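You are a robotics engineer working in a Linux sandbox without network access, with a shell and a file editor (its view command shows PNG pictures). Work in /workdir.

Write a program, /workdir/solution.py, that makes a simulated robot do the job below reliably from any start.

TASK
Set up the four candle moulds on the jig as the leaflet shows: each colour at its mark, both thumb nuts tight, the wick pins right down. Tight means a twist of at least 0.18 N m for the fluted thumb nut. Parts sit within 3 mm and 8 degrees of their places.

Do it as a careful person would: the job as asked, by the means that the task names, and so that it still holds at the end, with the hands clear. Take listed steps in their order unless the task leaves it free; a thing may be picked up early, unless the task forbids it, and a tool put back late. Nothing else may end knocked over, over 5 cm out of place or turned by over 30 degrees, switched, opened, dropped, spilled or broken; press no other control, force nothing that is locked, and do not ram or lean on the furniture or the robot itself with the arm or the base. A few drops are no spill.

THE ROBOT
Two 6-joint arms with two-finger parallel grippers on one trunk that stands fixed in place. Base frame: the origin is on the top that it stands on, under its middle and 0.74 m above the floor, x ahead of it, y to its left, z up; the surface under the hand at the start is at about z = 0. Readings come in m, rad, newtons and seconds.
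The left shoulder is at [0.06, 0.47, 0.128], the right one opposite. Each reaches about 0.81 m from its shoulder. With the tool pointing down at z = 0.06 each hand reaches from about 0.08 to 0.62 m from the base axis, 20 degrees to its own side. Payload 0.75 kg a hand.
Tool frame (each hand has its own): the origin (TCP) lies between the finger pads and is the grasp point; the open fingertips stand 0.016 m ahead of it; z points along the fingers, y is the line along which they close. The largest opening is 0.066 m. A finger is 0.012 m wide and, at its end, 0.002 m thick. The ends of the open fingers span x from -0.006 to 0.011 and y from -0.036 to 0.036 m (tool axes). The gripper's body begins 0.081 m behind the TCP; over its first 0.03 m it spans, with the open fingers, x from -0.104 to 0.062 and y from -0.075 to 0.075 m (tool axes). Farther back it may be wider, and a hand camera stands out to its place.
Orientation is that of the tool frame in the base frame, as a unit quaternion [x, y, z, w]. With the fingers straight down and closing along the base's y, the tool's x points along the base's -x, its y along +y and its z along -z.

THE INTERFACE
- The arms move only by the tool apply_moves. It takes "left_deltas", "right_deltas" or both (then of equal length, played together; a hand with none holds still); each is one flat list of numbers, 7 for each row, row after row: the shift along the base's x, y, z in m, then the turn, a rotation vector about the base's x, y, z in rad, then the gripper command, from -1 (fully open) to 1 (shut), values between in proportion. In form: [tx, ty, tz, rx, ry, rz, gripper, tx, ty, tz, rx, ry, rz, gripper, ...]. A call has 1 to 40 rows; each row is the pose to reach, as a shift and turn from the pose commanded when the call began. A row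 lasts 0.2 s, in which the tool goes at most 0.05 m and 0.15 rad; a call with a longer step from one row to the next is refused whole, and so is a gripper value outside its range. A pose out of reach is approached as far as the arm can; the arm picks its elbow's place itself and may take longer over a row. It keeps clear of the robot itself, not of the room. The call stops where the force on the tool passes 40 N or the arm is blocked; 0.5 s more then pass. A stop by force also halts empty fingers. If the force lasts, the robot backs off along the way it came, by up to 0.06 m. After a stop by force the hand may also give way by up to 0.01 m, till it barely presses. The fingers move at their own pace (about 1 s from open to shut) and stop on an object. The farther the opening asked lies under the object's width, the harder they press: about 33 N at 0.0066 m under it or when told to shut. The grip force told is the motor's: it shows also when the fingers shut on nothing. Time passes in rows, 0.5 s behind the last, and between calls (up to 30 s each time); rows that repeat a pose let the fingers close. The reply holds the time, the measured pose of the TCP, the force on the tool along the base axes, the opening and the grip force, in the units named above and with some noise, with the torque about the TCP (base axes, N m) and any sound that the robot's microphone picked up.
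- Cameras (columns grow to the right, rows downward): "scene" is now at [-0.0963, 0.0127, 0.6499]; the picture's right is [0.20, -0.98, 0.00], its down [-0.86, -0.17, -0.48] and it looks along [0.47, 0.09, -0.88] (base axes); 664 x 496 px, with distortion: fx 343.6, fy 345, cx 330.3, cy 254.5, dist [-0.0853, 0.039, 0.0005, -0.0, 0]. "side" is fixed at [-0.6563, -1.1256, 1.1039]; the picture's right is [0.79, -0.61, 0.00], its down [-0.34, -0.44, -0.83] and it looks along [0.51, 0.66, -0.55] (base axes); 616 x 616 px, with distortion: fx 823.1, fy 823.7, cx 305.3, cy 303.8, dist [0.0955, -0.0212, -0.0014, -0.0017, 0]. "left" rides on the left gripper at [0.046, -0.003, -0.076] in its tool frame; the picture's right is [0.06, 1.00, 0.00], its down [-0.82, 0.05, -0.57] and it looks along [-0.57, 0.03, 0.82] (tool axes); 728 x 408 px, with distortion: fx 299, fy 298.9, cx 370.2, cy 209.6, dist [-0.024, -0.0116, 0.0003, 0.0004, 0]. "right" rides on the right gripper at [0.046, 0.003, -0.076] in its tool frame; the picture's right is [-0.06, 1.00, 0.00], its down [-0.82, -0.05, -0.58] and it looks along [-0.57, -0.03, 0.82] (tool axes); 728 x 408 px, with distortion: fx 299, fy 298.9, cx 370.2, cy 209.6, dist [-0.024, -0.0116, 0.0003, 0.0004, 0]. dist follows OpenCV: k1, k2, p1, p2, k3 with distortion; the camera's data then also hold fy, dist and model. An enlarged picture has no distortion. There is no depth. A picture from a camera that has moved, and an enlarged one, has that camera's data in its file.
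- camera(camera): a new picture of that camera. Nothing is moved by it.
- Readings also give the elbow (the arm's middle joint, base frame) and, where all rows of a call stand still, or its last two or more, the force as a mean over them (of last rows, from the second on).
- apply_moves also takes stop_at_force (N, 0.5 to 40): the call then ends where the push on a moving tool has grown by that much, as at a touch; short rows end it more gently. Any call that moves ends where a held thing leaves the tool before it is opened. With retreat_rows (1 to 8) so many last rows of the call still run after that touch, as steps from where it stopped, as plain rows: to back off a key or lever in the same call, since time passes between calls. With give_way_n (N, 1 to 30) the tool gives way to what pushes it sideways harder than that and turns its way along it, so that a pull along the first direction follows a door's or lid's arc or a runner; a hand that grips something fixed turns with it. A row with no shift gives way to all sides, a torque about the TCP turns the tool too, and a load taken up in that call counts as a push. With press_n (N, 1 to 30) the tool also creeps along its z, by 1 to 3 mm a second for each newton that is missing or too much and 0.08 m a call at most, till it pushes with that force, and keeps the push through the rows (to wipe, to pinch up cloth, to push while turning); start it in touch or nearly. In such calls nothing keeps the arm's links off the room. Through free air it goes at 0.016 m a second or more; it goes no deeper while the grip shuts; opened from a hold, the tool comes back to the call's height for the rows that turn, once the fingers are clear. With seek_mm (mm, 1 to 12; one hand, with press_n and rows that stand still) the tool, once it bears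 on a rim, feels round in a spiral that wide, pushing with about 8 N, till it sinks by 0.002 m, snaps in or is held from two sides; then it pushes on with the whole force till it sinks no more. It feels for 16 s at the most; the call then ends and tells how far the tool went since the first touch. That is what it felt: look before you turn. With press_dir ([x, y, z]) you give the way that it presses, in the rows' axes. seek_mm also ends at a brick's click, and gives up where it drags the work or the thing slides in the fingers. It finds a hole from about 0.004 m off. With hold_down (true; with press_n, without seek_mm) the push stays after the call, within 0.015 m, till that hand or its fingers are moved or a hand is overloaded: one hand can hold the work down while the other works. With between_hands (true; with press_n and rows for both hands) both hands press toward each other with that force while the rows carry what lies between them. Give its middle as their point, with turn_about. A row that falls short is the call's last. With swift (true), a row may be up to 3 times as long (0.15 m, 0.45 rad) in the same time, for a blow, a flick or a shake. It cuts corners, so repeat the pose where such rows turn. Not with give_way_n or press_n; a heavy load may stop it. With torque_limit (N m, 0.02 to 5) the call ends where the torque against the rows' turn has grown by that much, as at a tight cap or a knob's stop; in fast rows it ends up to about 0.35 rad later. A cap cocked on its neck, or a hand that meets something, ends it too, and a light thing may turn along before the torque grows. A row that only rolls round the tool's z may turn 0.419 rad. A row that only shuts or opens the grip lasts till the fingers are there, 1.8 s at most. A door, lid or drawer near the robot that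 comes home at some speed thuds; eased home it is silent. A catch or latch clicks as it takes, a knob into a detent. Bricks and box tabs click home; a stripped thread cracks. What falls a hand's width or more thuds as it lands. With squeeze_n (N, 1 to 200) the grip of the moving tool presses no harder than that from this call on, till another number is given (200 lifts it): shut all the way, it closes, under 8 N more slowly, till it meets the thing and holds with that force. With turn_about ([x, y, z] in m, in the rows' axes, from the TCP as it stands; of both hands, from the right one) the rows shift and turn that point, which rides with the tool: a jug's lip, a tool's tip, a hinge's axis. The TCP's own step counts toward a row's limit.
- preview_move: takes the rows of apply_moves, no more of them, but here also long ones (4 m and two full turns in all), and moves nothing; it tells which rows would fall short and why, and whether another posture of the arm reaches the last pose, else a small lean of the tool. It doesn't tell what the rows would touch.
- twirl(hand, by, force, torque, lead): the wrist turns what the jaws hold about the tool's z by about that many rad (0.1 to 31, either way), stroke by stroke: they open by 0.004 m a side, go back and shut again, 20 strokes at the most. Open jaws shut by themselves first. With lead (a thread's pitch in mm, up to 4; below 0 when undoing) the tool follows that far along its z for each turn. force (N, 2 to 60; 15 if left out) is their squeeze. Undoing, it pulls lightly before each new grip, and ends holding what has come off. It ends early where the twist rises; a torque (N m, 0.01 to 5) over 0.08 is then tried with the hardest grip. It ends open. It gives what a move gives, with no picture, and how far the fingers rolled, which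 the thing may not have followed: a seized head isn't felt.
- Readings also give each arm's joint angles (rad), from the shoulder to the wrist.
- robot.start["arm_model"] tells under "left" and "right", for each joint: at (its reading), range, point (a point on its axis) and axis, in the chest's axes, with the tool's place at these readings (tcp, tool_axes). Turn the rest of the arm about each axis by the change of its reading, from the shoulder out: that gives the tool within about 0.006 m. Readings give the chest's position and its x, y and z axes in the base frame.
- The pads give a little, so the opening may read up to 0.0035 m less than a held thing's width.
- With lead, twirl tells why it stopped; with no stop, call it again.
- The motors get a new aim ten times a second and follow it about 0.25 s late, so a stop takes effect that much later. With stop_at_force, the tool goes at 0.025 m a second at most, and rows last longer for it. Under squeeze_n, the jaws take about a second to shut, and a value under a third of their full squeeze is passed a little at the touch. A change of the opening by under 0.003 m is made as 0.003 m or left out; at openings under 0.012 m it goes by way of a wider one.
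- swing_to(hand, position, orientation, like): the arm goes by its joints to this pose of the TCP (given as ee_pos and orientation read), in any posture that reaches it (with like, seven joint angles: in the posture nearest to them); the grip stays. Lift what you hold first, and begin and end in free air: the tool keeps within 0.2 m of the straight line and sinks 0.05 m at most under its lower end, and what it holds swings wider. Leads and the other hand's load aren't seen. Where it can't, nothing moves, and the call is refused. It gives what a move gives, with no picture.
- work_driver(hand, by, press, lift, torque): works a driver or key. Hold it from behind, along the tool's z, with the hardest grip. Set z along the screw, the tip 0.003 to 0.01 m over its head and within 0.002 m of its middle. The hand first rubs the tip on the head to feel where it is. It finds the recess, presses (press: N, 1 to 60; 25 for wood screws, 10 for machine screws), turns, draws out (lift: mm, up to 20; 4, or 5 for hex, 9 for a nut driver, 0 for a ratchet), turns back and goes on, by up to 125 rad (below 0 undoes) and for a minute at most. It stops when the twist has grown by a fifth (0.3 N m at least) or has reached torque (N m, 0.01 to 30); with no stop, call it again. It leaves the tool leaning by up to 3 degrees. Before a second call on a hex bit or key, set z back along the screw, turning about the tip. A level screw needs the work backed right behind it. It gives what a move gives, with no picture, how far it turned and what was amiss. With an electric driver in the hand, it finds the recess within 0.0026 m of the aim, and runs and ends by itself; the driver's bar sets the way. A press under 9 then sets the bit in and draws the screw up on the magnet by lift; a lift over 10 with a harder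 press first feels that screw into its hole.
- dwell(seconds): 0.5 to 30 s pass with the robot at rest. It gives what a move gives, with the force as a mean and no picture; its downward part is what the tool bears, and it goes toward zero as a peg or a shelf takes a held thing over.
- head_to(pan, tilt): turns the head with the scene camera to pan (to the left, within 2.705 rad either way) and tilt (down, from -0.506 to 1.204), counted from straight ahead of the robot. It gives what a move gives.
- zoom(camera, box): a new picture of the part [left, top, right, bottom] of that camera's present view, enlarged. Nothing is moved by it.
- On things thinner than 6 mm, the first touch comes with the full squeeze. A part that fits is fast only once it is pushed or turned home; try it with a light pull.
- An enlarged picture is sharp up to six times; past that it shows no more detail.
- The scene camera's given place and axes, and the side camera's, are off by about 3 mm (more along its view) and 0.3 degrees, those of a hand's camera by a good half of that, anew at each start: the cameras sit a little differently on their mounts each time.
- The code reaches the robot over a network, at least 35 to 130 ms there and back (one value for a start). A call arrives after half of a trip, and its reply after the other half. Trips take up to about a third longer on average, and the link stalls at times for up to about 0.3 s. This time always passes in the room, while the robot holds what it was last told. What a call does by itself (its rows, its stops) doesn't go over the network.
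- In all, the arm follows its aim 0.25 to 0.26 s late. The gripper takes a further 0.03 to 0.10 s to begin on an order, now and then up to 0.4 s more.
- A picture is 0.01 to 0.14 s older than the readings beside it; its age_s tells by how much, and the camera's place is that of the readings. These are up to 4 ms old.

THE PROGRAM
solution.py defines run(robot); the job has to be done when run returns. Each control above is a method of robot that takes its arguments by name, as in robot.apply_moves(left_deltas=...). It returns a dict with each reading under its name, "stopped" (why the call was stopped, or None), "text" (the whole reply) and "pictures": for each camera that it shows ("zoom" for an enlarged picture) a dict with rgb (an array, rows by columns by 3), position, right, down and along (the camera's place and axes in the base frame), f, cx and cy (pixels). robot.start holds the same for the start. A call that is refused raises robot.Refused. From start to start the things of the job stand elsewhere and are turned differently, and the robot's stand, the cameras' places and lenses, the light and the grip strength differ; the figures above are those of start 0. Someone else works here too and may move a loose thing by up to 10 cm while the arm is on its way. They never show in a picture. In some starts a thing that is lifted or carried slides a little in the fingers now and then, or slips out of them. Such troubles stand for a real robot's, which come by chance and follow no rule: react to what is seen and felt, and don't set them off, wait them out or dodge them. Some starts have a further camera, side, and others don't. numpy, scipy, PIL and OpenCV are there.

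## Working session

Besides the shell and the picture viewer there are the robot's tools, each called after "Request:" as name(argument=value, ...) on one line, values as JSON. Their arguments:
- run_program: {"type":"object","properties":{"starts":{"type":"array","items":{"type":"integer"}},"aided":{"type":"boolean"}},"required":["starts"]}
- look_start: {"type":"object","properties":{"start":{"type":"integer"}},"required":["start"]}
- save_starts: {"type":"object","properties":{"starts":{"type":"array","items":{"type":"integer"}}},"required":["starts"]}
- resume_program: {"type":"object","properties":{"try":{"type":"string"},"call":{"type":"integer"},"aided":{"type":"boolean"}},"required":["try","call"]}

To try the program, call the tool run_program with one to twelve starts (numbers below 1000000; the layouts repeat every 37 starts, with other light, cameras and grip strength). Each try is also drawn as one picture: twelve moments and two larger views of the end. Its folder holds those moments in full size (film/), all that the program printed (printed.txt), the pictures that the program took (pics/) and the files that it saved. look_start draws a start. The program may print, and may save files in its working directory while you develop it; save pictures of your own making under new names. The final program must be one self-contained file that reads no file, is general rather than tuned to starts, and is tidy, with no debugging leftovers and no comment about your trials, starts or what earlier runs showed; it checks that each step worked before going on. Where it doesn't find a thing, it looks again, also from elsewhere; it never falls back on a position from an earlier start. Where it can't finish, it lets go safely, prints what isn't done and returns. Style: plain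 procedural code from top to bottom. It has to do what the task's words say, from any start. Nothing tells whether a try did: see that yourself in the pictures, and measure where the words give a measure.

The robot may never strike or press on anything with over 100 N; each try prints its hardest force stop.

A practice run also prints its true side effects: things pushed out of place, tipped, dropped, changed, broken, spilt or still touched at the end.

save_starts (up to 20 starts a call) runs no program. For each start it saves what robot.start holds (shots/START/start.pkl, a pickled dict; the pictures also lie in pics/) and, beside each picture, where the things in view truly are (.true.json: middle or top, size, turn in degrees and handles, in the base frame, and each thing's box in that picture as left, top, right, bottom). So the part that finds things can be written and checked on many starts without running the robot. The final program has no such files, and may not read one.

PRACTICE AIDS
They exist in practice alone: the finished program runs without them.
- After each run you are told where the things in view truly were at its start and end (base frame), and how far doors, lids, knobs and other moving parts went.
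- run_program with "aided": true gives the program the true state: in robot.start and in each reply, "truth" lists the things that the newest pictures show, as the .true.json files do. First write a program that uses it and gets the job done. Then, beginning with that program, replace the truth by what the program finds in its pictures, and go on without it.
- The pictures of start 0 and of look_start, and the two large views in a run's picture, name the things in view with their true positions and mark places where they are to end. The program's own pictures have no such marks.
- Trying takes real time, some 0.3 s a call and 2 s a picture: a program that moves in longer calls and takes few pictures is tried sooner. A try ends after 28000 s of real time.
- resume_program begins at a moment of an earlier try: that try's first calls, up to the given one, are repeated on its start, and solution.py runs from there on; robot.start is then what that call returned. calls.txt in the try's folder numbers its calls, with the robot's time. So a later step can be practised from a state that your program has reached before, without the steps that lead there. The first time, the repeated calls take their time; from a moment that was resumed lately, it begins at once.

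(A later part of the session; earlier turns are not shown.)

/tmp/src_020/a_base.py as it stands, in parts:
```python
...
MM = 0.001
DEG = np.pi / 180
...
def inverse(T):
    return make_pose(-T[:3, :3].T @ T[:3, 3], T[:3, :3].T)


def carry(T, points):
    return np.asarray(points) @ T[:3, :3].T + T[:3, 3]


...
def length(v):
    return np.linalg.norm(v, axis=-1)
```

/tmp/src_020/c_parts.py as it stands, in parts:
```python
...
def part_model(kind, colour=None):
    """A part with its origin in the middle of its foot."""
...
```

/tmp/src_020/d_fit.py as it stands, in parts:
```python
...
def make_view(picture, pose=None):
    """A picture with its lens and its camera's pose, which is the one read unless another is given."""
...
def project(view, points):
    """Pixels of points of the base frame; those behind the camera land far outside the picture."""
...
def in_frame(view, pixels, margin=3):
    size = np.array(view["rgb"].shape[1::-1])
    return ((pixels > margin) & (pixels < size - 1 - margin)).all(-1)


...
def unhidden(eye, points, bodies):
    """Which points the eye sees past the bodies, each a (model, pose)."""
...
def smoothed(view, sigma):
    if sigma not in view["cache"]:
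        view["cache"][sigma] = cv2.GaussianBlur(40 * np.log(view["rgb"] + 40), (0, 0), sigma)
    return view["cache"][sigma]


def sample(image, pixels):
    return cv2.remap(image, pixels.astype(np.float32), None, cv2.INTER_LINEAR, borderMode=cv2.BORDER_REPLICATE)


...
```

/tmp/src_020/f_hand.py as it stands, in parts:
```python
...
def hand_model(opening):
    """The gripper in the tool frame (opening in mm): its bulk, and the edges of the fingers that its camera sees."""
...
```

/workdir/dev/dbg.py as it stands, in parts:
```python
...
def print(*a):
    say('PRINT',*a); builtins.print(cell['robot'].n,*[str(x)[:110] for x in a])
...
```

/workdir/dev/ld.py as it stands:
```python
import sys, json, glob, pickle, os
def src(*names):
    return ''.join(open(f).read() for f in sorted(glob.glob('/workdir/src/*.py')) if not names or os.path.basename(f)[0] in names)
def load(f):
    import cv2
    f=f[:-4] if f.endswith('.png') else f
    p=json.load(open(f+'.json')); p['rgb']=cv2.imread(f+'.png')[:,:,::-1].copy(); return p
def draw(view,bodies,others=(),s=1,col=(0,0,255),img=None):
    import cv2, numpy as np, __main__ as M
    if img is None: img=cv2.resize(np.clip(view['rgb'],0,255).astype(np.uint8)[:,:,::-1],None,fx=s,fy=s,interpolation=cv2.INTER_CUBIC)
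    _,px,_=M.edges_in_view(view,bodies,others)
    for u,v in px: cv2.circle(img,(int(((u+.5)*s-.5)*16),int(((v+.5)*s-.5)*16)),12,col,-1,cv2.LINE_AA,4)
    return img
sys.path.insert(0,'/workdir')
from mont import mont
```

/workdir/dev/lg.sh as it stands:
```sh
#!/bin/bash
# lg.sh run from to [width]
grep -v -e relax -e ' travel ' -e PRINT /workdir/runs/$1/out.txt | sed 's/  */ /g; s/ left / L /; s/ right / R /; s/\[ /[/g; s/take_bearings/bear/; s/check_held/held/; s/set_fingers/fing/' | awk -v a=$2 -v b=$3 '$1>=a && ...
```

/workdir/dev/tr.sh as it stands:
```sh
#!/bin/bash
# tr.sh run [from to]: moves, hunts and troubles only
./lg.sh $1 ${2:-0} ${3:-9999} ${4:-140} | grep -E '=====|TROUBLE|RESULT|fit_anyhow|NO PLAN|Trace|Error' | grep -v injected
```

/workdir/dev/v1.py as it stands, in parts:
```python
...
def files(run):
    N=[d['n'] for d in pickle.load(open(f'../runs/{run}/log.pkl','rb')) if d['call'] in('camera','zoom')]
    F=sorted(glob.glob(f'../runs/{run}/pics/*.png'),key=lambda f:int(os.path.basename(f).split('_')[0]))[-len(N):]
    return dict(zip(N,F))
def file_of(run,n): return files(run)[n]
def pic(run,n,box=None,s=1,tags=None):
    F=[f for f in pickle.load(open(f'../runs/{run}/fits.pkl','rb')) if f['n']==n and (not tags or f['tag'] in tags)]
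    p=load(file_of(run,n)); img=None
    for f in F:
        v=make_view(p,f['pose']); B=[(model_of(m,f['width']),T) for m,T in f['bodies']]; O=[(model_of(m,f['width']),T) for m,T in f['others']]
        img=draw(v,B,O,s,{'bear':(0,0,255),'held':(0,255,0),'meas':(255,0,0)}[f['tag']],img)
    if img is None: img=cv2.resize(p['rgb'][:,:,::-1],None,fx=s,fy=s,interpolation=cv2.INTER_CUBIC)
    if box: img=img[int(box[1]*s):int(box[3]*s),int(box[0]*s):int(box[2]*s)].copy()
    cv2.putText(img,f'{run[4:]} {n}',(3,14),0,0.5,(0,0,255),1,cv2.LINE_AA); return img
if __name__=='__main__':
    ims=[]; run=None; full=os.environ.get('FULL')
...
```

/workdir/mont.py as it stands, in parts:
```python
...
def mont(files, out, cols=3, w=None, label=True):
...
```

View /workdir/pics/a.png

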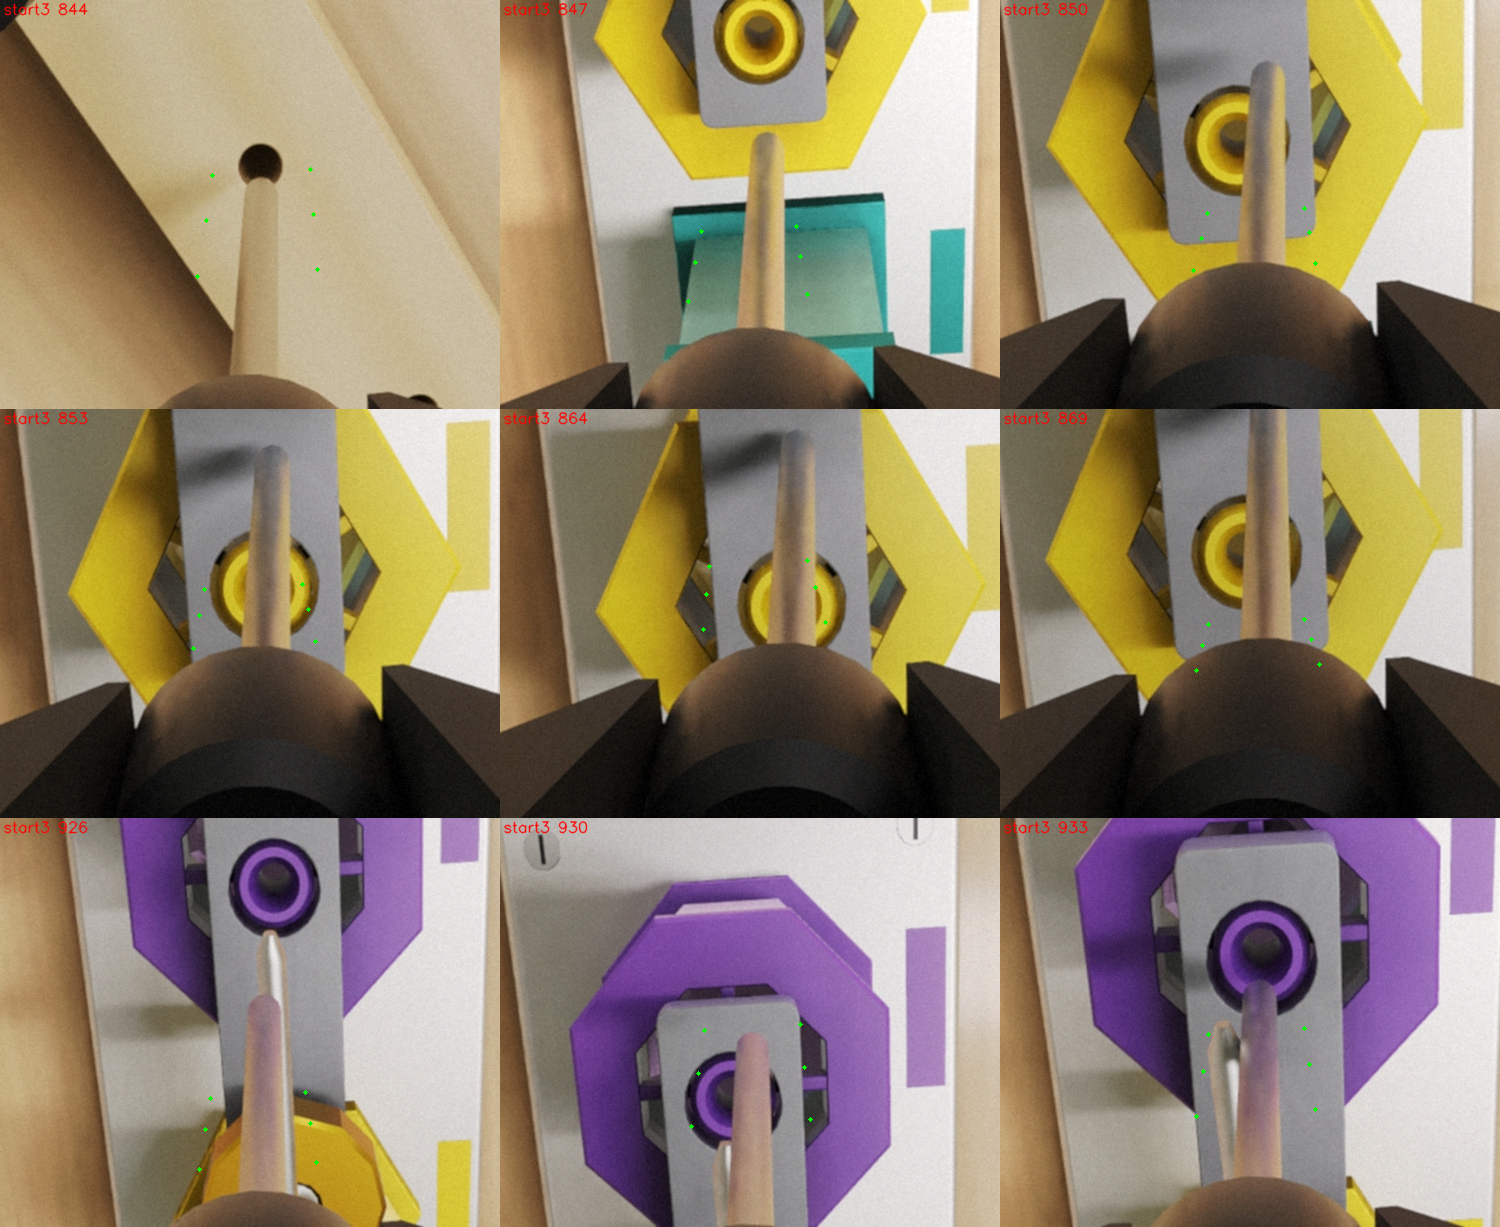

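```bash
cd /workdir/dev; for r in 020_start12 020_start10; do bash tr.sh $r | grep 'pin ->'; done; grep -E "look_ahead .* pin|enter|check_held" ../runs/020_start12/out.txt | sed 's/  */ /g' | awk '$1>700' | cut -c1-140 | head -50
```

```text
832 1098 ===== pin -> teal pin R 17.86 tilt 24.0 cant 0.0 head 29.9 29.6 at [429.8 -375.8 4.5 ] to [292.1 34.4 22. ]
873 1162 ===== pin -> pink pin L 6.08 tilt 8.0 cant 0.0 head -90.4 29.6 at [292.1 34.4 22. ] to [292.2 124.4 22. ]
902 1211 ===== pin -> teal pin R 6.83 tilt 24.0 cant 0.0 head 29.9 29.6 at [429.8 -335.8 4.5 ] to [292.1 34.4 22. ]
950 1274 ===== pin -> yellow pin R 3.57 tilt -8.0 cant 0.0 head 44.9 29.6 at [429.8 -255.8 4.5 ] to [292.1 -41.5 22. ]
977 1308 ===== pin -> purple pin R 2.48 tilt -0.0 cant 0.0 head 29.9 29.6 at [429.8 -295.8 4.5 ] to [292.0 -131.5 22. ]
821 1069 ===== pin -> pink pin L 15.74 tilt -48.0 cant 0.0 head 105.4 29.6 at [426.9 -46.5 4.5 ] to [290.2 332.0 22. ]
849 1112 ===== pin -> teal pin L 15.60 tilt -48.0 cant 0.0 head 135.4 29.6 at [427.2 -86.5 4.5 ] to [290.2 242.0 22. ]
882 1175 ===== pin -> yellow pin R 18.05 tilt -48.0 cant 0.0 head 150.4 29.6 at [427.5 -126.5 4.5 ] to [290.2 166.0 22. ]
1002 1324 ===== pin -> yellow pin R 15.97 tilt 28.9 cant -0.2 head 89.9 29.6 at [147.1 103.8 1.5] to [290.2 166.0 22. ]
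1115 1496 ===== pin -> yellow pin R 16.13 tilt 37.0 cant -0.3 head 45.4 29.6 at [234.0 -17.6 1.5] to [290.2 166.0 22. ]
1144 1551 ===== pin -> purple pin R 9.89 tilt 24.0 cant 0.0 head 30.4 29.6 at [427.8 -166.5 4.5 ] to [290.1 76.0 22. ]
846 1128 check_held right 0.90/14 change [ 2.62 1.9 -2.2 -0.98 1.73 0.45] foot [ 44.51 1.9 100.94] axis [-24.72 -1.07 -51.68]
850 1135 check_held right 0.85/14 change [ 6.09 0.14 -2.98 -0.07 4.1 0.05] foot [50.6 2.03 97.96] axis [-28.35 -1.16 -49.78]
850 1135 look_ahead teal pin held off [ -1.39 -6.63 141.39 -3.72 0.31 -0. ]
852 1137 check_held right 0.77/1 change [ 0.58 -0.09 -0.35 -0.06 0.38 0.03] foot [51.18 1.94 97.62] axis [-28.68 -1.22 -49.59]
852 1137 look_ahead teal pin held off [ -0.71 -1.25 106.93 -0.44 0.32 0. ]
854 1138 check_held right 0.77/1 change [ 0.04 0.15 -0.04 -0.1 0.02 0.06] foot [51.22 2.09 97.58] axis [-28.7 -1.34 -49.58]
854 1138 look_ahead teal pin held off [-0.24 -0.01 98.64 0.08 0. 0. ]
855 1140 enter False
858 1143 check_held right 0.79/1 change [ 1.2 -0.76 -0.99 0.4 0.74 -0.24] foot [52.42 1.33 96.58] axis [-29.34 -0.87 -49.21]
858 1143 look_ahead teal pin held off [ 0.62 -0.68 98.93 -0.67 -0.56 0. ]
859 1145 enter False
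862 1147 check_held right 0.81/1 change [-0.99 -0.37 0.64 0.25 -0.63 -0.14] foot [51.43 0.95 97.22] axis [-28.8 -0.59 -49.53]
862 1147 look_ahead teal pin held off [ 0.31 0.14 96.67 0.53 -0.22 -0. ]
863 1150 enter False
866 1152 check_held right 0.78/1 change [-0.33 0.02 -0.2 -0.06 -0.05 0.03] foot [51.1 0.98 97.02] axis [-28.75 -0.65 -49.56]
866 1152 look_ahead teal pin held off [-1.88 0.07 97.15 -0.09 0.16 0. ]
867 1154 enter True
869 1158 check_held right 0.88/31 change [ 0.63 -0.2 -1.95 0.13 -0.27 -0.06] foot [51.73 0.78 95.07] axis [-28.52 -0.51 -49.7 ]
869 1158 look_ahead teal pin held off [ 0.05 -0.45 0.14 0.65 -0.03 -0. ]
886 1193 check_held left 0.89/14 change [ 5.84 -0.25 -1.48 0.28 3.88 -0.05] foot [ 19.47 -0.25 108.59] axis [-11.4 0.28 -56.15]
889 1197 check_held left 0.89/14 change [-1.38 0.11 0.47 -0.09 -0.74 0.02] foot [ 18.1 -0.14 109.06] axis [-10.67 0.2 -56.3 ]
889 1197 look_ahead pink pin held off [ -0.21 1.35 141.8 -0.64 -0.46 0. ]
892 1199 check_held left 0.88/14 change [-0.52 0.05 0.46 -0.03 -0.22 0.01] foot [ 17.58 -0.08 109.52] axis [-10.45 0.17 -56.34]
892 1199 look_ahead pink pin held off [ -1.8 -0.4 110.37 -0.4 -0.21 -0. ]
895 1201 check_held left 0.88/14 change [-0.7 0.04 -0.18 -0.02 -0.48 0. ] foot [ 16.87 -0.04 109.34] axis [ -9.97 0.15 -56.43]
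895 1201 look_ahead pink pin held off [-0.9 -0.21 98.05 -0.61 -0.06 -0. ]
896 1204 enter True
898 1208 check_held left 0.97/1 change [ 2.12 -0.05 -1.95 -0.02 0.87 0. ] foot [ 18.99 -0.09 107.39] axis [-10.82 0.13 -56.27]
898 1208 look_ahead pink pin held off [ 0.05 1.18 -1.26 0.94 -0.03 -0. ]
914 1231 check_held right 0.91/14 change [ 1.27 1.55 -1.72 -0.78 0.52 0.36] foot [44.08 1.55 99.4 ] axis [-24.13 -0.86 -51.96]
918 1238 check_held right 0.86/14 change [ 5.09 0.1 -2.54 -0.1 3.24 0.05] foot [49.16 1.65 96.86] axis [-27.03 -0.97 -50.51]
918 1238 look_ahead teal pin held off [ -2.83 -5.7 142.23 -2.73 0.42 -0. ]
921 1240 check_held right 0.85/14 change [ 0.43 0.07 -0.18 -0.04 0.31 0.06] foot [49.59 1.72 96.68] axis [-27.31 -1.04 -50.36]
921 1240 look_ahead teal pin held off [ -2.73 -1.93 108.62 -0.06 0.06 0. ]
923 1241 check_held right 0.75/1 change [ 1.66 -0.16 -0.89 0.04 1.12 -0.03] foot [51.25 1.57 95.79] axis [-28.29 -0.98 -49.82]
923 1241 look_ahead teal pin held off [-0.88 -2.72 97.12 -1.21 0.12 -0. ]
924 1243 enter False
927 1246 check_held right 0.81/1 change [ 0.5 -0.57 -0.5 0.32 0.3 -0.18] foot [51.76 0.99 95.29] axis [-28.55 -0.61 -49.68]
927 1246 look_ahead teal pin held off [-0.68 -0.99 95.96 -0.53 -0.22 -0. ]
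928 1248 enter False
931 1250 check_held right 0.79/1 change [ 1.64 0.33 -1.18 -0.14 1.08 0.08] foot [53.4 1.32 94.11] axis [-29.48 -0.78 -49.13]
931 1250 look_ahead teal pin held off [-0.95 -2.36 97.42 -1.21 0.31 0. ]
932 1252 enter False
935 1254 check_held right 0.83/1 change [ 1.28 -0.24 -0.92 0.16 0.91 -0.1 ] foot [54.68 1.08 93.19] axis [-30.25 -0.59 -48.66]
935 1254 look_ahead teal pin held off [-0.09 -2.12 98.95 -0.9 -0.21 0. ]
936 1257 enter False
939 1259 check_held right 0.83/1 change [ 0.59 0.25 -0.35 -0.19 0.47 0.12] foot [55.27 1.34 92.84] axis [-30.65 -0.81 -48.41]
939 1259 look_ahead teal pin held off [-0.55 1.05 95.73 -0.49 0.29 -0. ]
940 1261 enter False
943 1264 check_held right 0.80/1 change [ 0.48 -0.27 -0.35 0.14 0.36 -0.09] foot [55.76 1.07 92.49] axis [-30.96 -0.65 -48.21]
```

```bash
cd /workdir/dev; grep -E "look_ahead .* pin|enter|check_held" ../runs/020_start10/out.txt | sed 's/  */ /g' | awk '$1>880 && $1<960' | cut -c1-140 | head -32; FULL=1 python3 v1.py 020_start12 846 850 854 923
```

```text
895 1199 check_held right 0.87/14 change [-2.62 0.33 -4.67 -0.07 -2.12 -0.09] foot [-74.06 0.33 74.79] axis [ 43.74 -0.12 -37.01]
901 1213 check_held right 0.83/14 change [-0.59 0.07 -0.95 -0.02 -0.66 -0.02] foot [-74.65 0.4 73.83] axis [ 44.17 -0.14 -36.5 ]
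901 1213 look_ahead yellow pin held off [ 1.74 -1.28 157.15 0.63 -0.83 0. ]
904 1215 check_held right 0.83/14 change [ 1.5 -0.16 0.48 0.07 0.98 0.07] foot [-73.15 0.24 74.31] axis [ 43.54 -0.05 -37.26]
904 1215 look_ahead yellow pin held off [ -0.85 1.37 103.27 0.6 0.26 -0. ]
907 1217 check_held right 0.82/14 change [ 4.63 -1. 4.79 0.35 3.8 0.38] foot [-68.52 -0.75 79.1 ] axis [ 40.97 0.46 -40.06]
907 1217 look_ahead yellow pin held off [ 0.82 5.7 98.16 3.74 0.31 -0. ]
908 1220 enter False
912 1222 check_held right 0.93/14 change [ 1.02 0.04 -0.39 0.09 0.68 0.12] foot [-67.5 -0.71 78.71] axis [ 40.49 0.61 -40.54]
912 1222 look_ahead yellow pin held off [-0.51 -0.67 96.62 0.47 0.35 0. ]
913 1225 enter False
917 1227 check_held right 0.91/14 change [ 1.74 -0.5 -0.46 0.2 0.84 0.24] foot [-65.76 -1.22 78.24] axis [ 39.89 0.92 -41.12]
917 1227 look_ahead yellow pin held off [ 0.83 0.23 98.77 0.46 0.14 -0. ]
918 1230 enter False
922 1232 check_held right 0.88/14 change [-1.12 -0.22 -1.32 0.08 -0.96 0.15] foot [-66.88 -1.44 76.93] axis [ 40.57 1.08 -40.45]
922 1232 look_ahead yellow pin held off [-0.91 -1.96 95.88 -1.24 0.08 -0. ]
923 1235 enter False
927 1237 check_held right 0.89/14 change [-1.24 -0.36 -1.29 0.1 -0.95 0.2 ] foot [-68.12 -1.79 75.63] axis [ 41.23 1.3 -39.77]
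927 1237 look_ahead yellow pin held off [-0.42 -1.48 98.36 -1.12 0.25 -0. ]
928 1240 enter False
932 1242 check_held right 0.94/14 change [-2.31 -0.17 -2.65 -0.01 -2. 0.07] foot [-70.43 -1.96 72.98] axis [ 42.59 1.34 -38.31]
932 1242 look_ahead yellow pin held off [ 1.1 -4.13 95.48 -2.03 -0.06 0. ]
933 1245 enter False
938 1247 check_held right 0.92/27 change [-10.56 1.44 -14.26 -0.54 -10.66 -0.7 ] foot [-80.99 -0.53 58.73] axis [ 48.95 0.46 -29.78]
938 1247 look_ahead yellow pin held off [ 2.69 -17.27 102.43 -10.6 -0.73 0. ]
939 1250 enter False
944 1254 check_held right 0.82/27 change [ -6.79 0.86 -12.54 -0.23 -7.87 -0.43] foot [-87.79 0.33 46.18] axis [ 52.57 -0.02 -22.79]
944 1254 look_ahead yellow pin held off [ 1.04 -14.88 181.31 -8.24 -0.31 0. ]
947 1258 check_held right 0.83/14 change [-2.31 0.02 -0.26 -0.02 -2.01 -0.08] foot [-90.09 0.35 45.92] axis [ 53.34 -0.1 -20.93]
947 1258 look_ahead yellow pin held off [ 1.3 -1.66 103.49 -2.13 -0.33 0. ]
950 1260 check_held right 0.84/14 change [-0.03 -0.05 0.96 0. 0.29 0.01] foot [-90.12 0.3 46.89] axis [ 53.23 -0.09 -21.2 ]
950 1260 look_ahead yellow pin held off [ 0.9 -0.75 94.07 0.04 -0.15 -0. ]
```

View /workdir/pics/a.png

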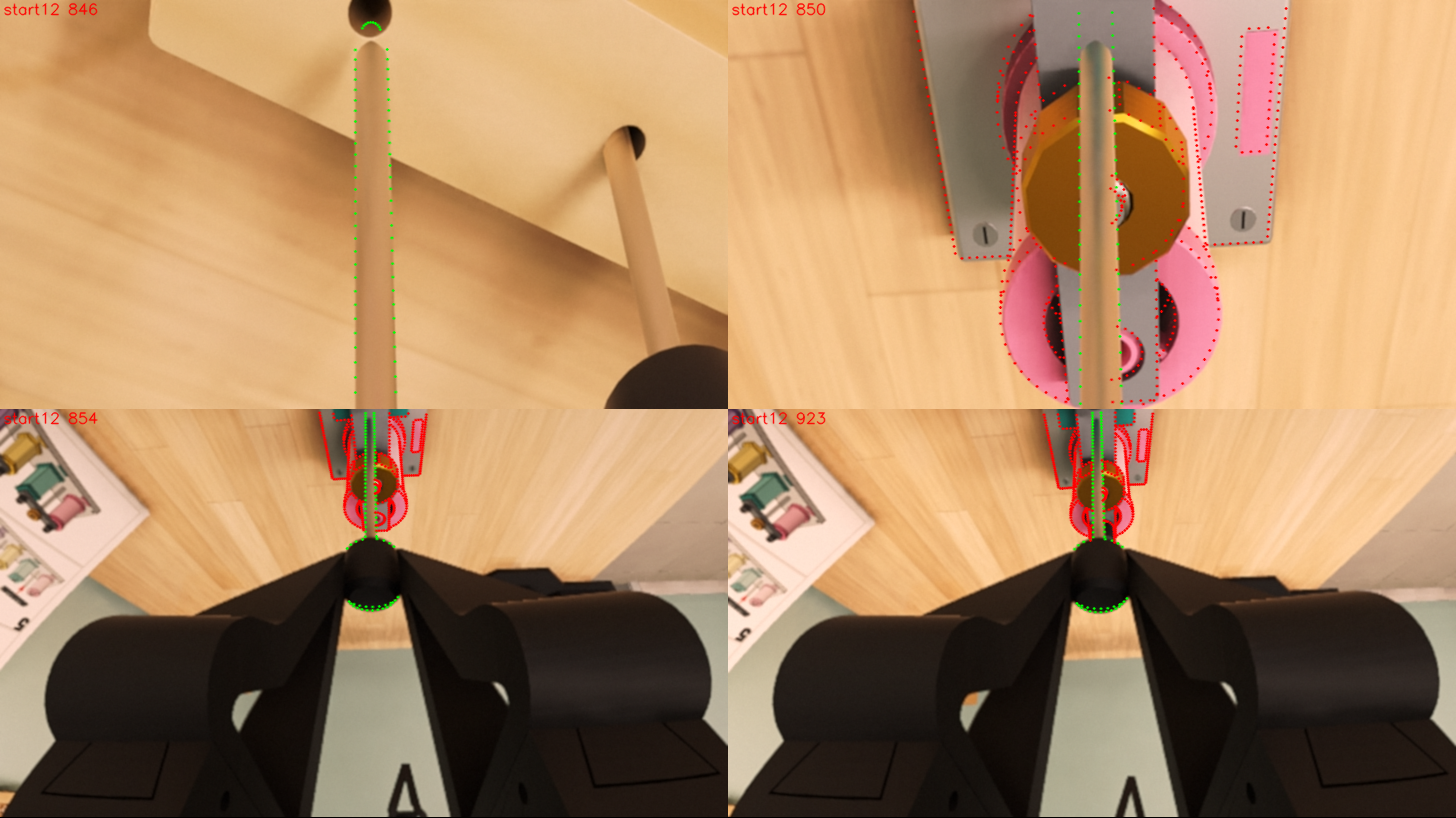

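```bash
cd /workdir/dev; for k in pin cap tube seal bar nut; do echo $k $(grep -h -B1 ' sits ' ../runs/020_*/out.txt | grep -E "measure .*$k " | sed -E 's/.* ([01]\.[0-9]+)\/.*/\1/' | sort -n | tr '\n' ' '); done; FULL=1 python3 v1.py 020_start3 909 913 020_start10 904 907
```

```text
pin 0.68 0.71 0.72 0.72 0.75 0.76 0.76 0.77 0.78 0.81 0.81 0.81 0.81 0.83 0.84 0.84 0.84 0.84 0.85 0.85 0.86 0.86 0.86 0.87 0.87 0.88 0.89 0.90 0.91 0.91 0.92 0.92 0.93 0.95 0.96 0.96 0.98 0.98
cap 0.80 0.80 0.80 0.81 0.81 0.81 0.83 0.83 0.83 0.83 0.83 0.84 0.84 0.84 0.85 0.85 0.85 0.86 0.86 0.86 0.86 0.86 0.86 0.87 0.87 0.87 0.87 0.87 0.88 0.88 0.88 0.88 0.89 0.89 0.89 0.89 0.89 0.90 0.90 0.91 0.91 0.92
tube 0.76 0.79 0.79 0.80 0.80 0.83 0.84 0.84 0.85 0.85 0.85 0.85 0.85 0.86 0.86 0.86 0.87 0.87 0.88 0.88 0.88 0.88 0.88 0.88 0.89 0.89 0.90 0.90 0.90 0.90 0.90 0.91 0.91 0.91 0.91 0.91 0.92 0.93 0.94 0.94
seal 0.73 0.75 0.79 0.81 0.83 0.84 0.85 0.85 0.86 0.86 0.86 0.86 0.86 0.86 0.87 0.87 0.87 0.87 0.87 0.87 0.88 0.88 0.88 0.89 0.89 0.90 0.90 0.90 0.90 0.91 0.91 0.91 0.92 0.92 0.92 0.92 0.93 0.94 0.95 0.97 0.97 0.97 0.97 0.98 0.98 0.98
bar 0.90 0.92 0.92 0.92 0.93 0.93 0.93 0.93 0.93 0.93 0.95 0.95 0.95 0.96 0.96 0.96 0.97 0.97 0.97 0.97 0.98
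nut 0.70 0.71 0.73 0.73 0.73 0.74 0.74 0.74 0.75 0.75 0.79 0.79 0.79 0.81 0.81 0.83 0.84
```

View /workdir/pics/a.png

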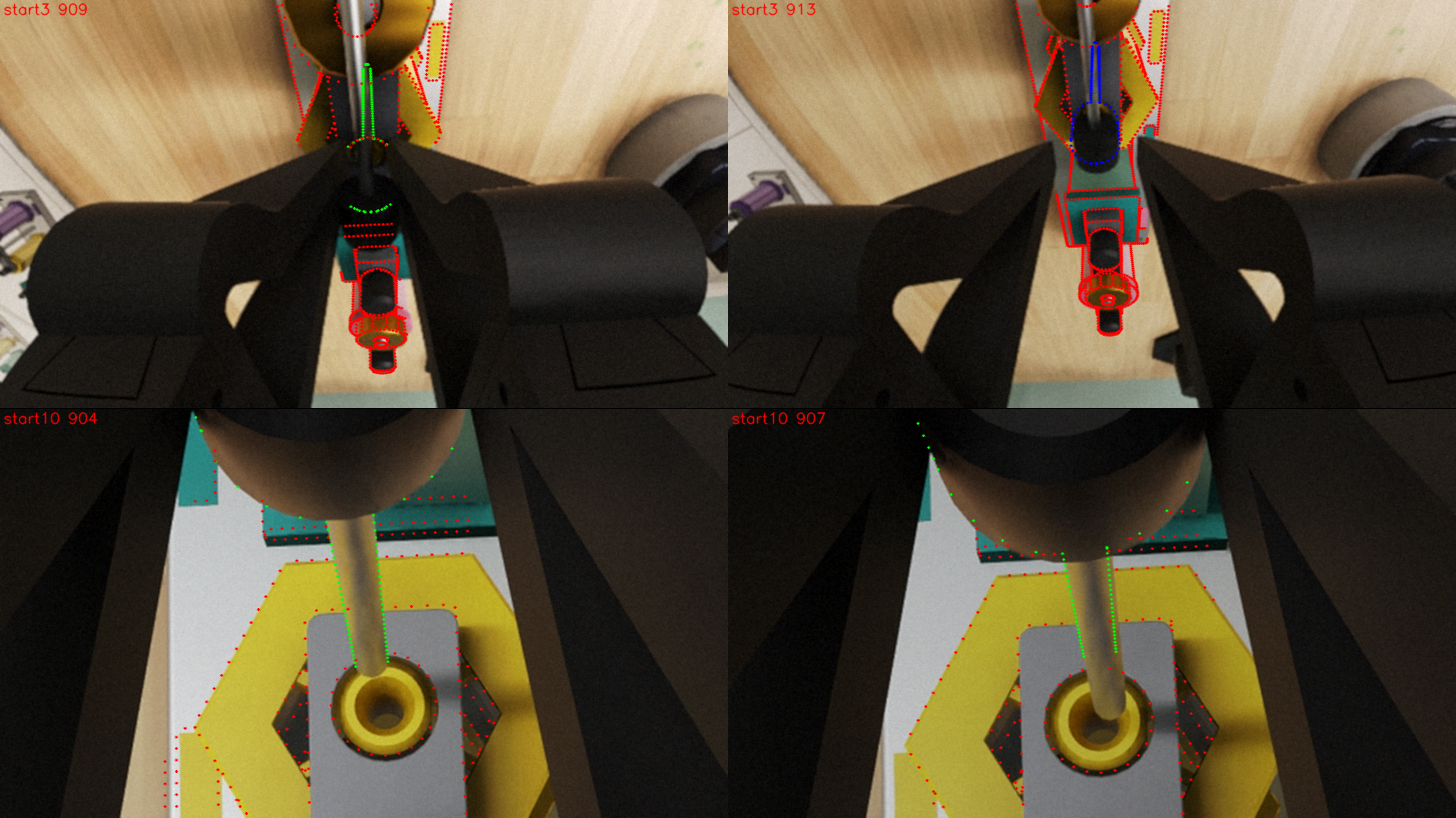

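```bash
cd /workdir/dev; cat ../mont.py; cat > p7.py <<'E'
exec(open("v1.py").read().split("if __name__")[0])
import time
def shaft_fit(view, head, tips, others):
    eye, f = view["pose"][:3, 3], view["f"][0]
    near_, far = (1 / carry(inverse(view["pose"]), p)[..., 2:] for p in (head, tips))
    grain = 1 / (f * far.mean())
    sigma = max(0.8, round(0.2 * MM / grain, 1))
    gx, gy = (np.square(cv2.Sobel(smoothed(view, sigma), -1, *d)).sum(2) for d in ((1, 0), (0, 1)))
    upright = (gx - gy) / (gx + gy + K * np.median(gx + gy))
    a, b = project(view, head), project(view, tips)
    rows = np.arange(0, len(gx), 1.5 * sigma)
    t = (rows - a[1]) / (b[:, 1:] - a[1] + 1e-6)
    s = np.clip(t, 0, 1)
    nearness = (1 - s) * near_ + s * far
    points = head + (s * far / nearness)[..., None] * (tips - head)[:, None]
    shows = (t > 0) & (t < 1) & (np.abs(rows - a[1]) > 12 * MM * f * near_)
    shows[shows] = unhidden(eye, points[shows], others)
    middle, half = project(view, points), 1.95 * MM * f * nearness[..., None] * [1, 0]
    left, right, inner = (sample(upright, middle + k * half) for k in (-1, 1, 0))
    flanks = np.sqrt(np.maximum(left, 0) * np.maximum(right, 0)) - 0.3 + np.minimum(inner, 0)
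    radius = 1.95 * MM * f * far
    arc = np.array([[-0.5, 0.87], [0, 1], [0.5, 0.87]])
    end = sample(upright, b[:, None] + radius[:, None] * arc * np.c_[np.ones(len(b)), np.sign(b[:, 1] - a[1])][:, None])
    ends = (np.maximum(-end, 0).mean(1) - 0.3) * in_frame(view, b) * unhidden(eye, tips, others)
    return (flanks * shows).sum(1) * 1.5 * sigma * grain / MM + 6 * ends
K=6
if __name__=='__main__':
  ims=[]; R=[]
  for run in sorted(os.path.basename(r) for r in glob.glob('../runs/020_*')):
    LG={d['n']:d for d in pickle.load(open(f'../runs/{run}/log.pkl','rb'))}
    for F in pickle.load(open(f'../runs/{run}/fits.pkl','rb')):
        if F['tag']!='held' or F['bodies'][0][0][0]!='pin' or LG[F['n']]['call']!='zoom': continue
        p=load(file_of(run,F['n'])); v=make_view(p,F['pose']); T=F['bodies'][0][1]
        head=carry(T,[0,0,0.1]); tip=carry(T,[0,0,0.0025]); eye=v['pose'][:3,3]
        n=np.cross(head-eye,tip-eye); n=np.array([0,1.,0]) if abs(n[1])<0.9*length(n) else n/length(n)
        P,A=np.meshgrid(np.arange(-18,18.1,0.2)*DEG,np.arange(-1.5,1.6,0.3)*MM,indexing='ij')
        tips=head+Rotation.from_rotvec(P.reshape(-1,1)*n).apply(tip-head)+A.reshape(-1,1)*n
        t0=time.time(); S=shaft_fit(v,head,tips,[(hand_model(17),np.eye(4)),(dict(part_model('pin'),solids=part_model('pin')['solids'][:1]),T)])
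        i=S.argmax(); prof=S.reshape(P.shape).max(1); pb=P.ravel()[i]/DEG
        rival=prof[np.abs(P[:,0]/DEG-pb)>1.2].max()
        u=project(v,tips[i]); img=np.ascontiguousarray(p['rgb'][:,:,::-1]); r=1.95*MM*v['f'][0]/carry(inverse(v['pose']),tips[i])[2]
        for s in (-1,1): cv2.circle(img,(int(u[0]+s*(r+5)),int(u[1])),2,(0,255,0),-1)
        c=cv2.getRectSubPix(img,(100,150),tuple(map(float,u)))
        cv2.putText(c,f"{run[9:]}:{F['n']}",(2,11),0,0.4,(0,0,255),1,cv2.LINE_AA); cv2.putText(c,'%.1f m%.1f'%(pb,S[i]-rival),(2,145),0,0.4,(255,0,0),1,cv2.LINE_AA)
        ims.append(c); R.append((run,F['n'],pb,S[i],S[i]-rival,time.time()-t0))
  print(len(ims),np.mean([r[-1] for r in R])); pickle.dump(R,open('p7.pkl','wb'))
  for k in range(0,len(ims),112): mont(ims[k:k+112],'../pics/a%d.png'%(k//112),16)
E
time python3 p7.py
```

```text
import sys, cv2, numpy as np
def mont(files, out, cols=3, w=None, label=True):
    ims=[cv2.imread(f) if isinstance(f,str) else f for f in files]
    if w: ims=[cv2.resize(i,(w,int(i.shape[0]*w/i.shape[1])),interpolation=cv2.INTER_AREA) for i in ims]
    H=max(i.shape[0] for i in ims); W=max(i.shape[1] for i in ims)
    rows=(len(ims)+cols-1)//cols
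    o=np.zeros((rows*H,cols*W,3),np.uint8)
    for k,i in enumerate(ims):
        i=i.copy()
        if label and isinstance(files[k],str): cv2.putText(i,files[k].split('/')[-1][:-4],(3,14),0,0.5,(0,0,255),1,cv2.LINE_AA)
        o[k//cols*H:k//cols*H+i.shape[0],k%cols*W:k%cols*W+i.shape[1]]=i
    cv2.imwrite(out,o)
if __name__=='__main__':
    mont(sys.argv[4:],sys.argv[1],int(sys.argv[2]),int(sys.argv[3]) or None)
205 0.3892416105037782
real	1m24.537s
user	2m10.421s
sys	0m8.472s
```

View /workdir/pics/a0.png

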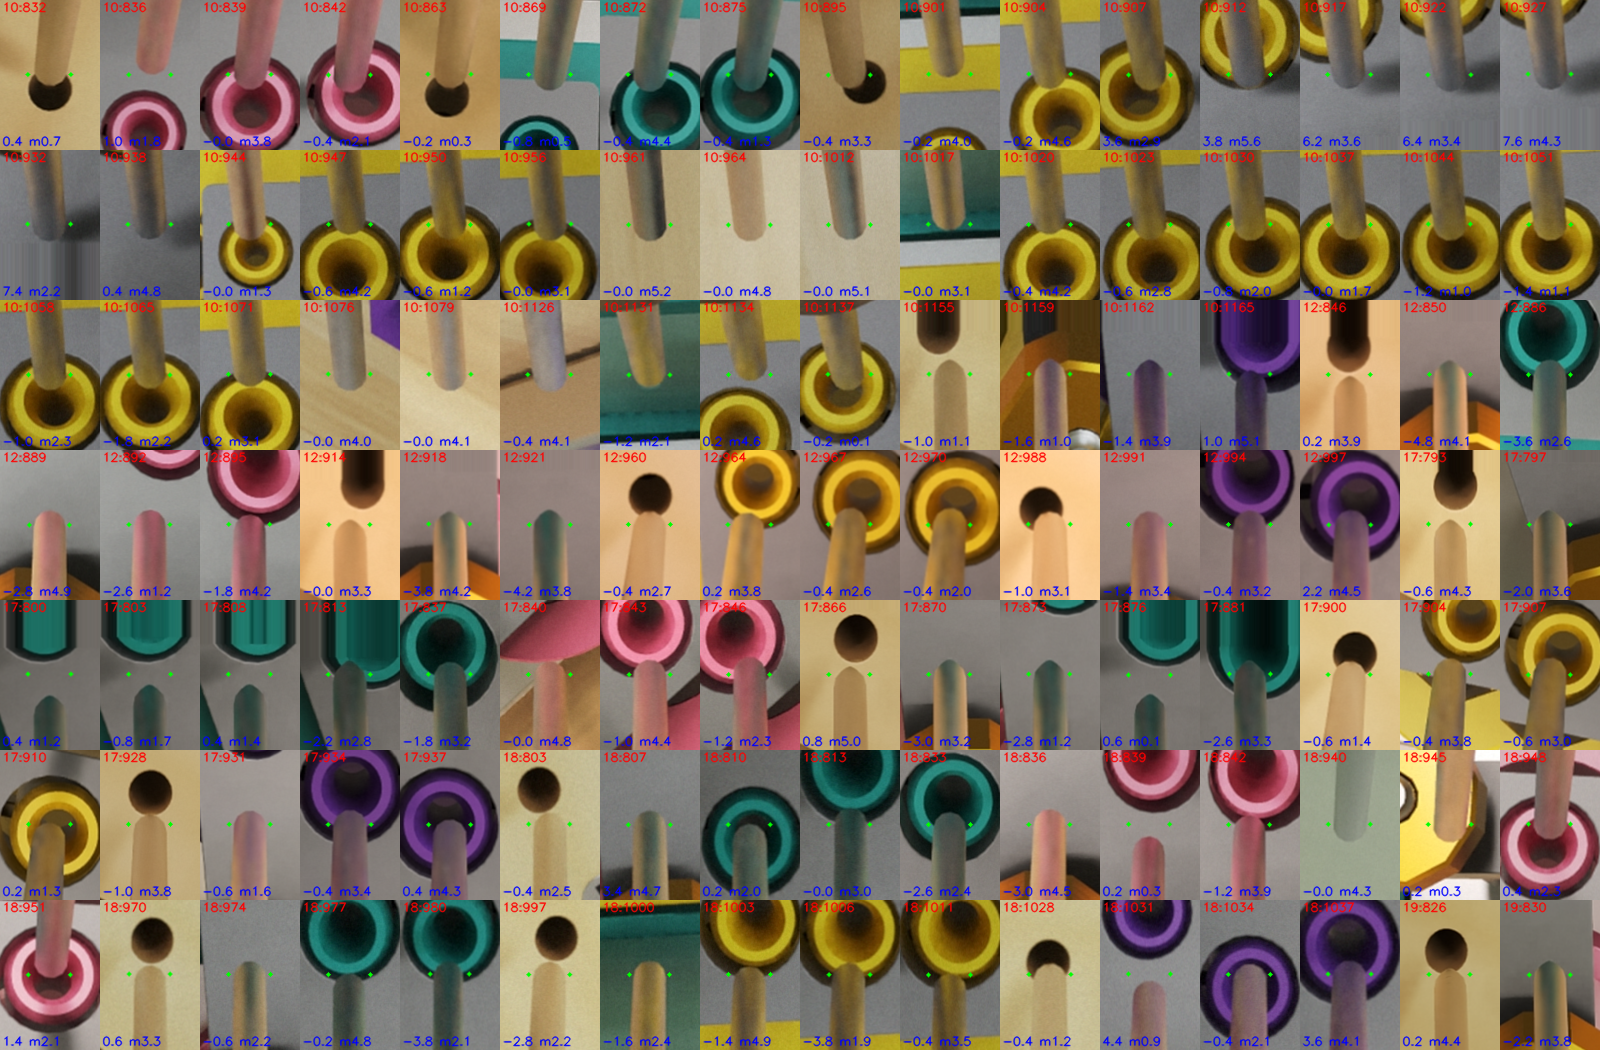

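View /workdir/pics/a1.png

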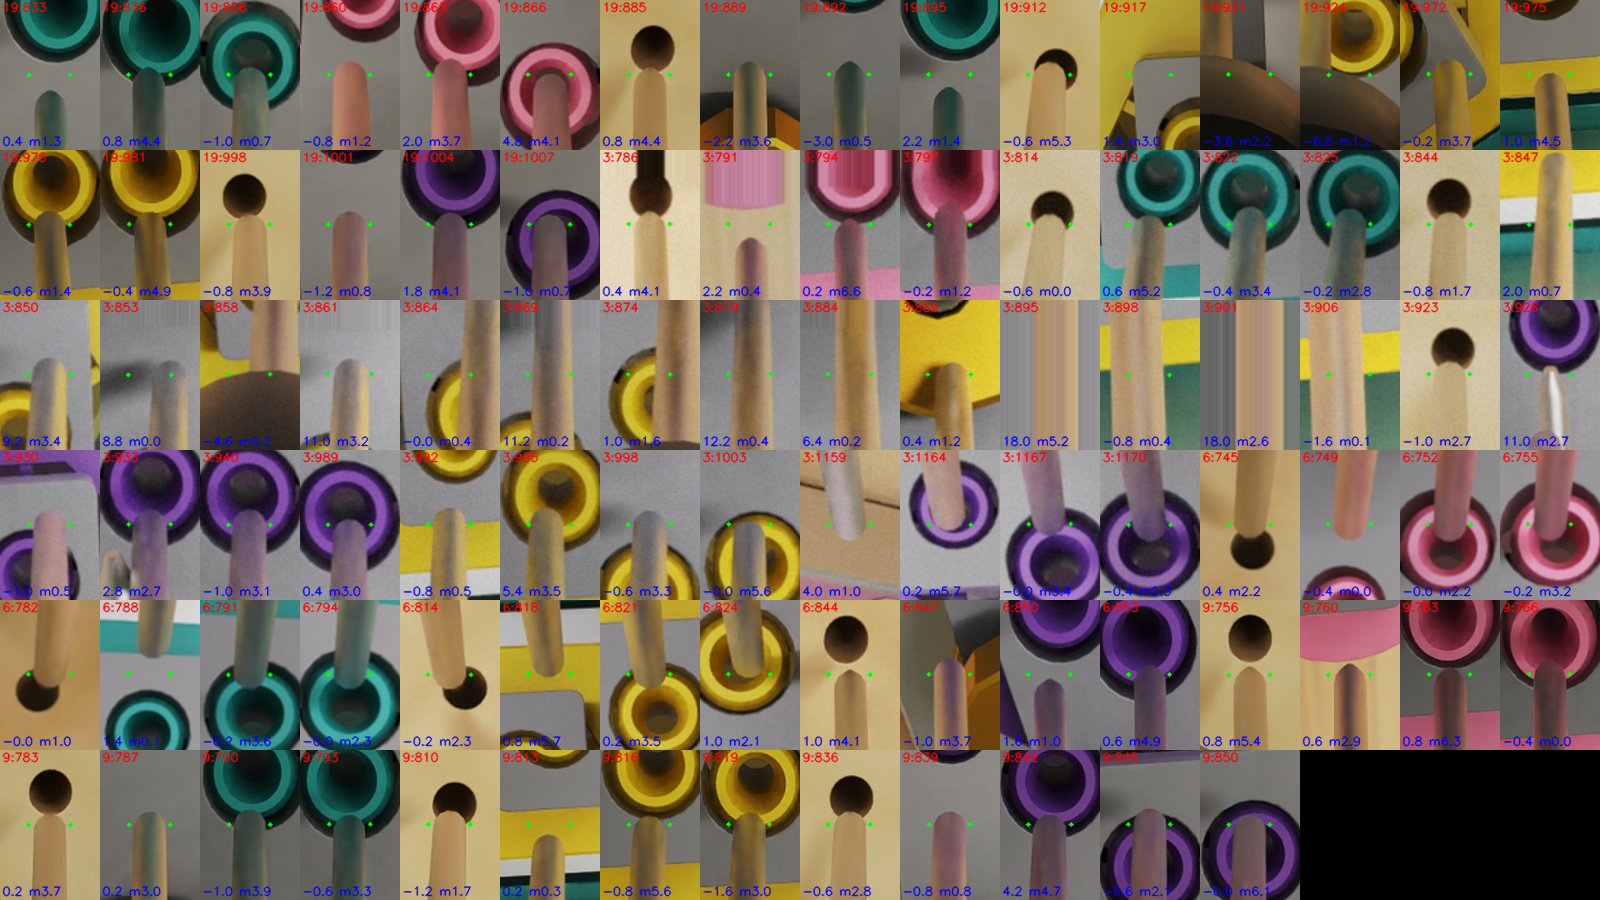

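```bash
cd /workdir/dev; cat > p7.py <<'E'
exec(open("v1.py").read().split("if __name__")[0])
import time
def shaft_terms(view, head, tips, others, K, sg=0.2):
    eye, f = view["pose"][:3, 3], view["f"][0]
    near_, far = (1 / carry(inverse(view["pose"]), p)[..., 2:] for p in (head, tips))
    grain = 1 / (f * far.mean())
    sigma = max(0.8, round(sg * MM / grain, 1))
    gx, gy = (cv2.Sobel(smoothed(view, sigma), -1, *d) for d in ((1, 0), (0, 1)))
    xx, yy, xy = (gx * gx).sum(2), (gy * gy).sum(2), (gx * gy).sum(2)
    energy = np.dstack([xx - yy, 2 * xy]) / (xx + yy + K * np.median(xx + yy))[..., None]
    a, b = project(view, head), project(view, tips)
    rows = np.arange(0, len(gx), 1.5 * sigma)
    t = (rows - a[1]) / (b[:, 1:] - a[1] + 1e-6)
    s = np.clip(t, 0, 1)
    nearness = (1 - s) * near_ + s * far
    points = head + (s * far / nearness)[..., None] * (tips - head)[:, None]
    shows = (t > 0) & (t < 1) & (np.abs(rows - a[1]) > 12 * MM * f * near_)
    middle, half = project(view, points), 1.95 * MM * f * nearness[..., None] * [1, 0]
    left, right, inner = (sample(energy[...,0], middle + k * half) for k in (-1, 1, 0))
    w=shows*1.5*sigma*grain/MM
    radius = 1.95 * MM * f * far
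    arc = np.array([-60,-30,0,30,60])*DEG
    normals = np.stack([np.sin(arc)+0*radius, np.cos(arc)*np.sign(b[:,1:]-a[1])],-1)
    doubled = np.stack([normals[...,0]**2-normals[...,1]**2, 2*normals[...,0]*normals[...,1]],-1)
    end = np.maximum((sample(energy, b[:, None] + 0.92*radius[:, None] * normals)*doubled).sum(-1),0)
    vis=in_frame(view,b)*(np.abs(b[:,1]-a[1])>10*MM*f*near_)
    return np.c_[(np.sqrt(np.maximum(left, 0) * np.maximum(right, 0))*w).sum(1), w.sum(1), (np.minimum(inner,0)*w).sum(1),(np.minimum(inner,0)**3*w).sum(1), end.mean(1)*vis, vis].astype(np.float32)
def cases():
  for run in sorted(os.path.basename(r) for r in glob.glob('../runs/020_*')):
    LG={d['n']:d for d in pickle.load(open(f'../runs/{run}/log.pkl','rb'))}
    ev=[int(l.split()[0]) for l in open(f'../runs/{run}/out.txt') if ' enter ' in l or '=====' in l]
    for F in pickle.load(open(f'../runs/{run}/fits.pkl','rb')):
        if F['tag']!='held' or F['bodies'][0][0][0]!='pin' or LG[F['n']]['call']!='zoom': continue
        p=load(file_of(run,F['n'])); v=make_view(p,F['pose']); T=F['bodies'][0][1]
        head=carry(T,[0,0,0.1]); tip=carry(T,[0,0,0.0025]); eye=v['pose'][:3,3]
        head[1]=0; tip[1]=0; n=np.array([0,1.,0])
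        P,A=np.meshgrid(np.arange(-16,16.1,0.2)*DEG,np.arange(-3,3.1,0.3)*MM,indexing='ij')
        tips=head+Rotation.from_rotvec(P.reshape(-1,1)*n).apply(tip-head)+A.reshape(-1,1)*n
        yield run,F['n'],sum(e<F['n'] for e in ev),p,v,head,tips,P
if __name__=='__main__':
  R=[]
  for run,n,seq,p,v,head,tips,P in cases():
    loc=carry(inverse(v['pose']),tips); R.append((run,n,seq,(loc[:,:2]/loc[:,2:]*180).astype(np.float32),{K:shaft_terms(v,head,tips,[],K) for K in (6,15,40)}))
  pickle.dump(R,open('/tmp/p7.pkl','wb'))
E
time python3 p7.py; cat > p8.py <<'E'
import pickle,numpy as np,itertools
R=pickle.load(open('/tmp/p7.pkl','rb')); G={}
for r in R: G.setdefault((r[0],r[2]),[]).append(r)
G={k:g for k,g in G.items() if len(g)>=3}
def ev(K,W,show=False):
    E=[]
    for k,g in G.items():
        X=np.array([r[3][(r[4][K]@W).argmax()] for r in g]); e=np.linalg.norm(X-np.median(X,0),axis=1); E+=list(e)
        if show and e.max()>1: print(k,[r[1] for r in g],np.round(X-np.median(X,0),1).tolist())
    E=np.array(E); return np.minimum(E,4).mean(),(E>1).sum(),(E>2.5).sum(),len(E)
res=[]
for K,th,i1,i3,en in itertools.product((6,15,40),(0.2,0.3,0.4,0.5),(0,1,3),(0,3,6),(2,4,7,10)):
    res.append((ev(K,np.array([1,-th,i1,i3,en,-0.3*en])),K,th,i1,i3,en))
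res.sort()
for r in res[:14]: print(np.round(r[0],2),r[1:])
_,K,th,i1,i3,en=res[0]; ev(K,np.array([1,-th,i1,i3,en,-0.3*en]),True)
E
python3 p8.py
```

```text
[  0.21   4.     3.   178.  ] (15, 0.3, 3, 3, 10)
[  0.21   4.     3.   178.  ] (15, 0.3, 3, 6, 10)
[  0.21   4.     3.   178.  ] (15, 0.2, 3, 6, 10)
[  0.21   4.     3.   178.  ] (15, 0.2, 3, 3, 10)
[  0.21   4.     3.   178.  ] (15, 0.3, 1, 6, 10)
[  0.21   5.     2.   178.  ] (15, 0.3, 3, 3, 7)
[  0.21   5.     2.   178.  ] (15, 0.3, 3, 6, 7)
[  0.21   5.     2.   178.  ] (15, 0.3, 3, 0, 7)
[  0.21   5.     2.   178.  ] (15, 0.3, 1, 6, 7)
[  0.22   4.     3.   178.  ] (15, 0.4, 3, 3, 10)
[  0.22   4.     3.   178.  ] (15, 0.4, 3, 6, 10)
[  0.22   4.     3.   178.  ] (6, 0.3, 1, 6, 10)
[  0.22   4.     3.   178.  ] (6, 0.4, 0, 6, 10)
[  0.22   4.     3.   178.  ] (6, 0.4, 1, 6, 10)
('020_start10', 47) [956, 961, 964] [[-0.0, 1.2000000476837158], [0.0, 0.0], [0.0, -0.0]]
('020_start10', 56) [1126, 1131, 1134, 1137] [[-0.10000000149011612, 12.0], [0.0, -0.0], [0.0, 0.0], [-0.0, -0.0]]
('020_start3', 47) [895, 898, 901] [[0.20000000298023224, 0.0], [-0.6000000238418579, 21.799999237060547], [0.0, -3.0999999046325684]]
real	1m21.107s
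user	1m10.643s
sys	0m8.834s
```

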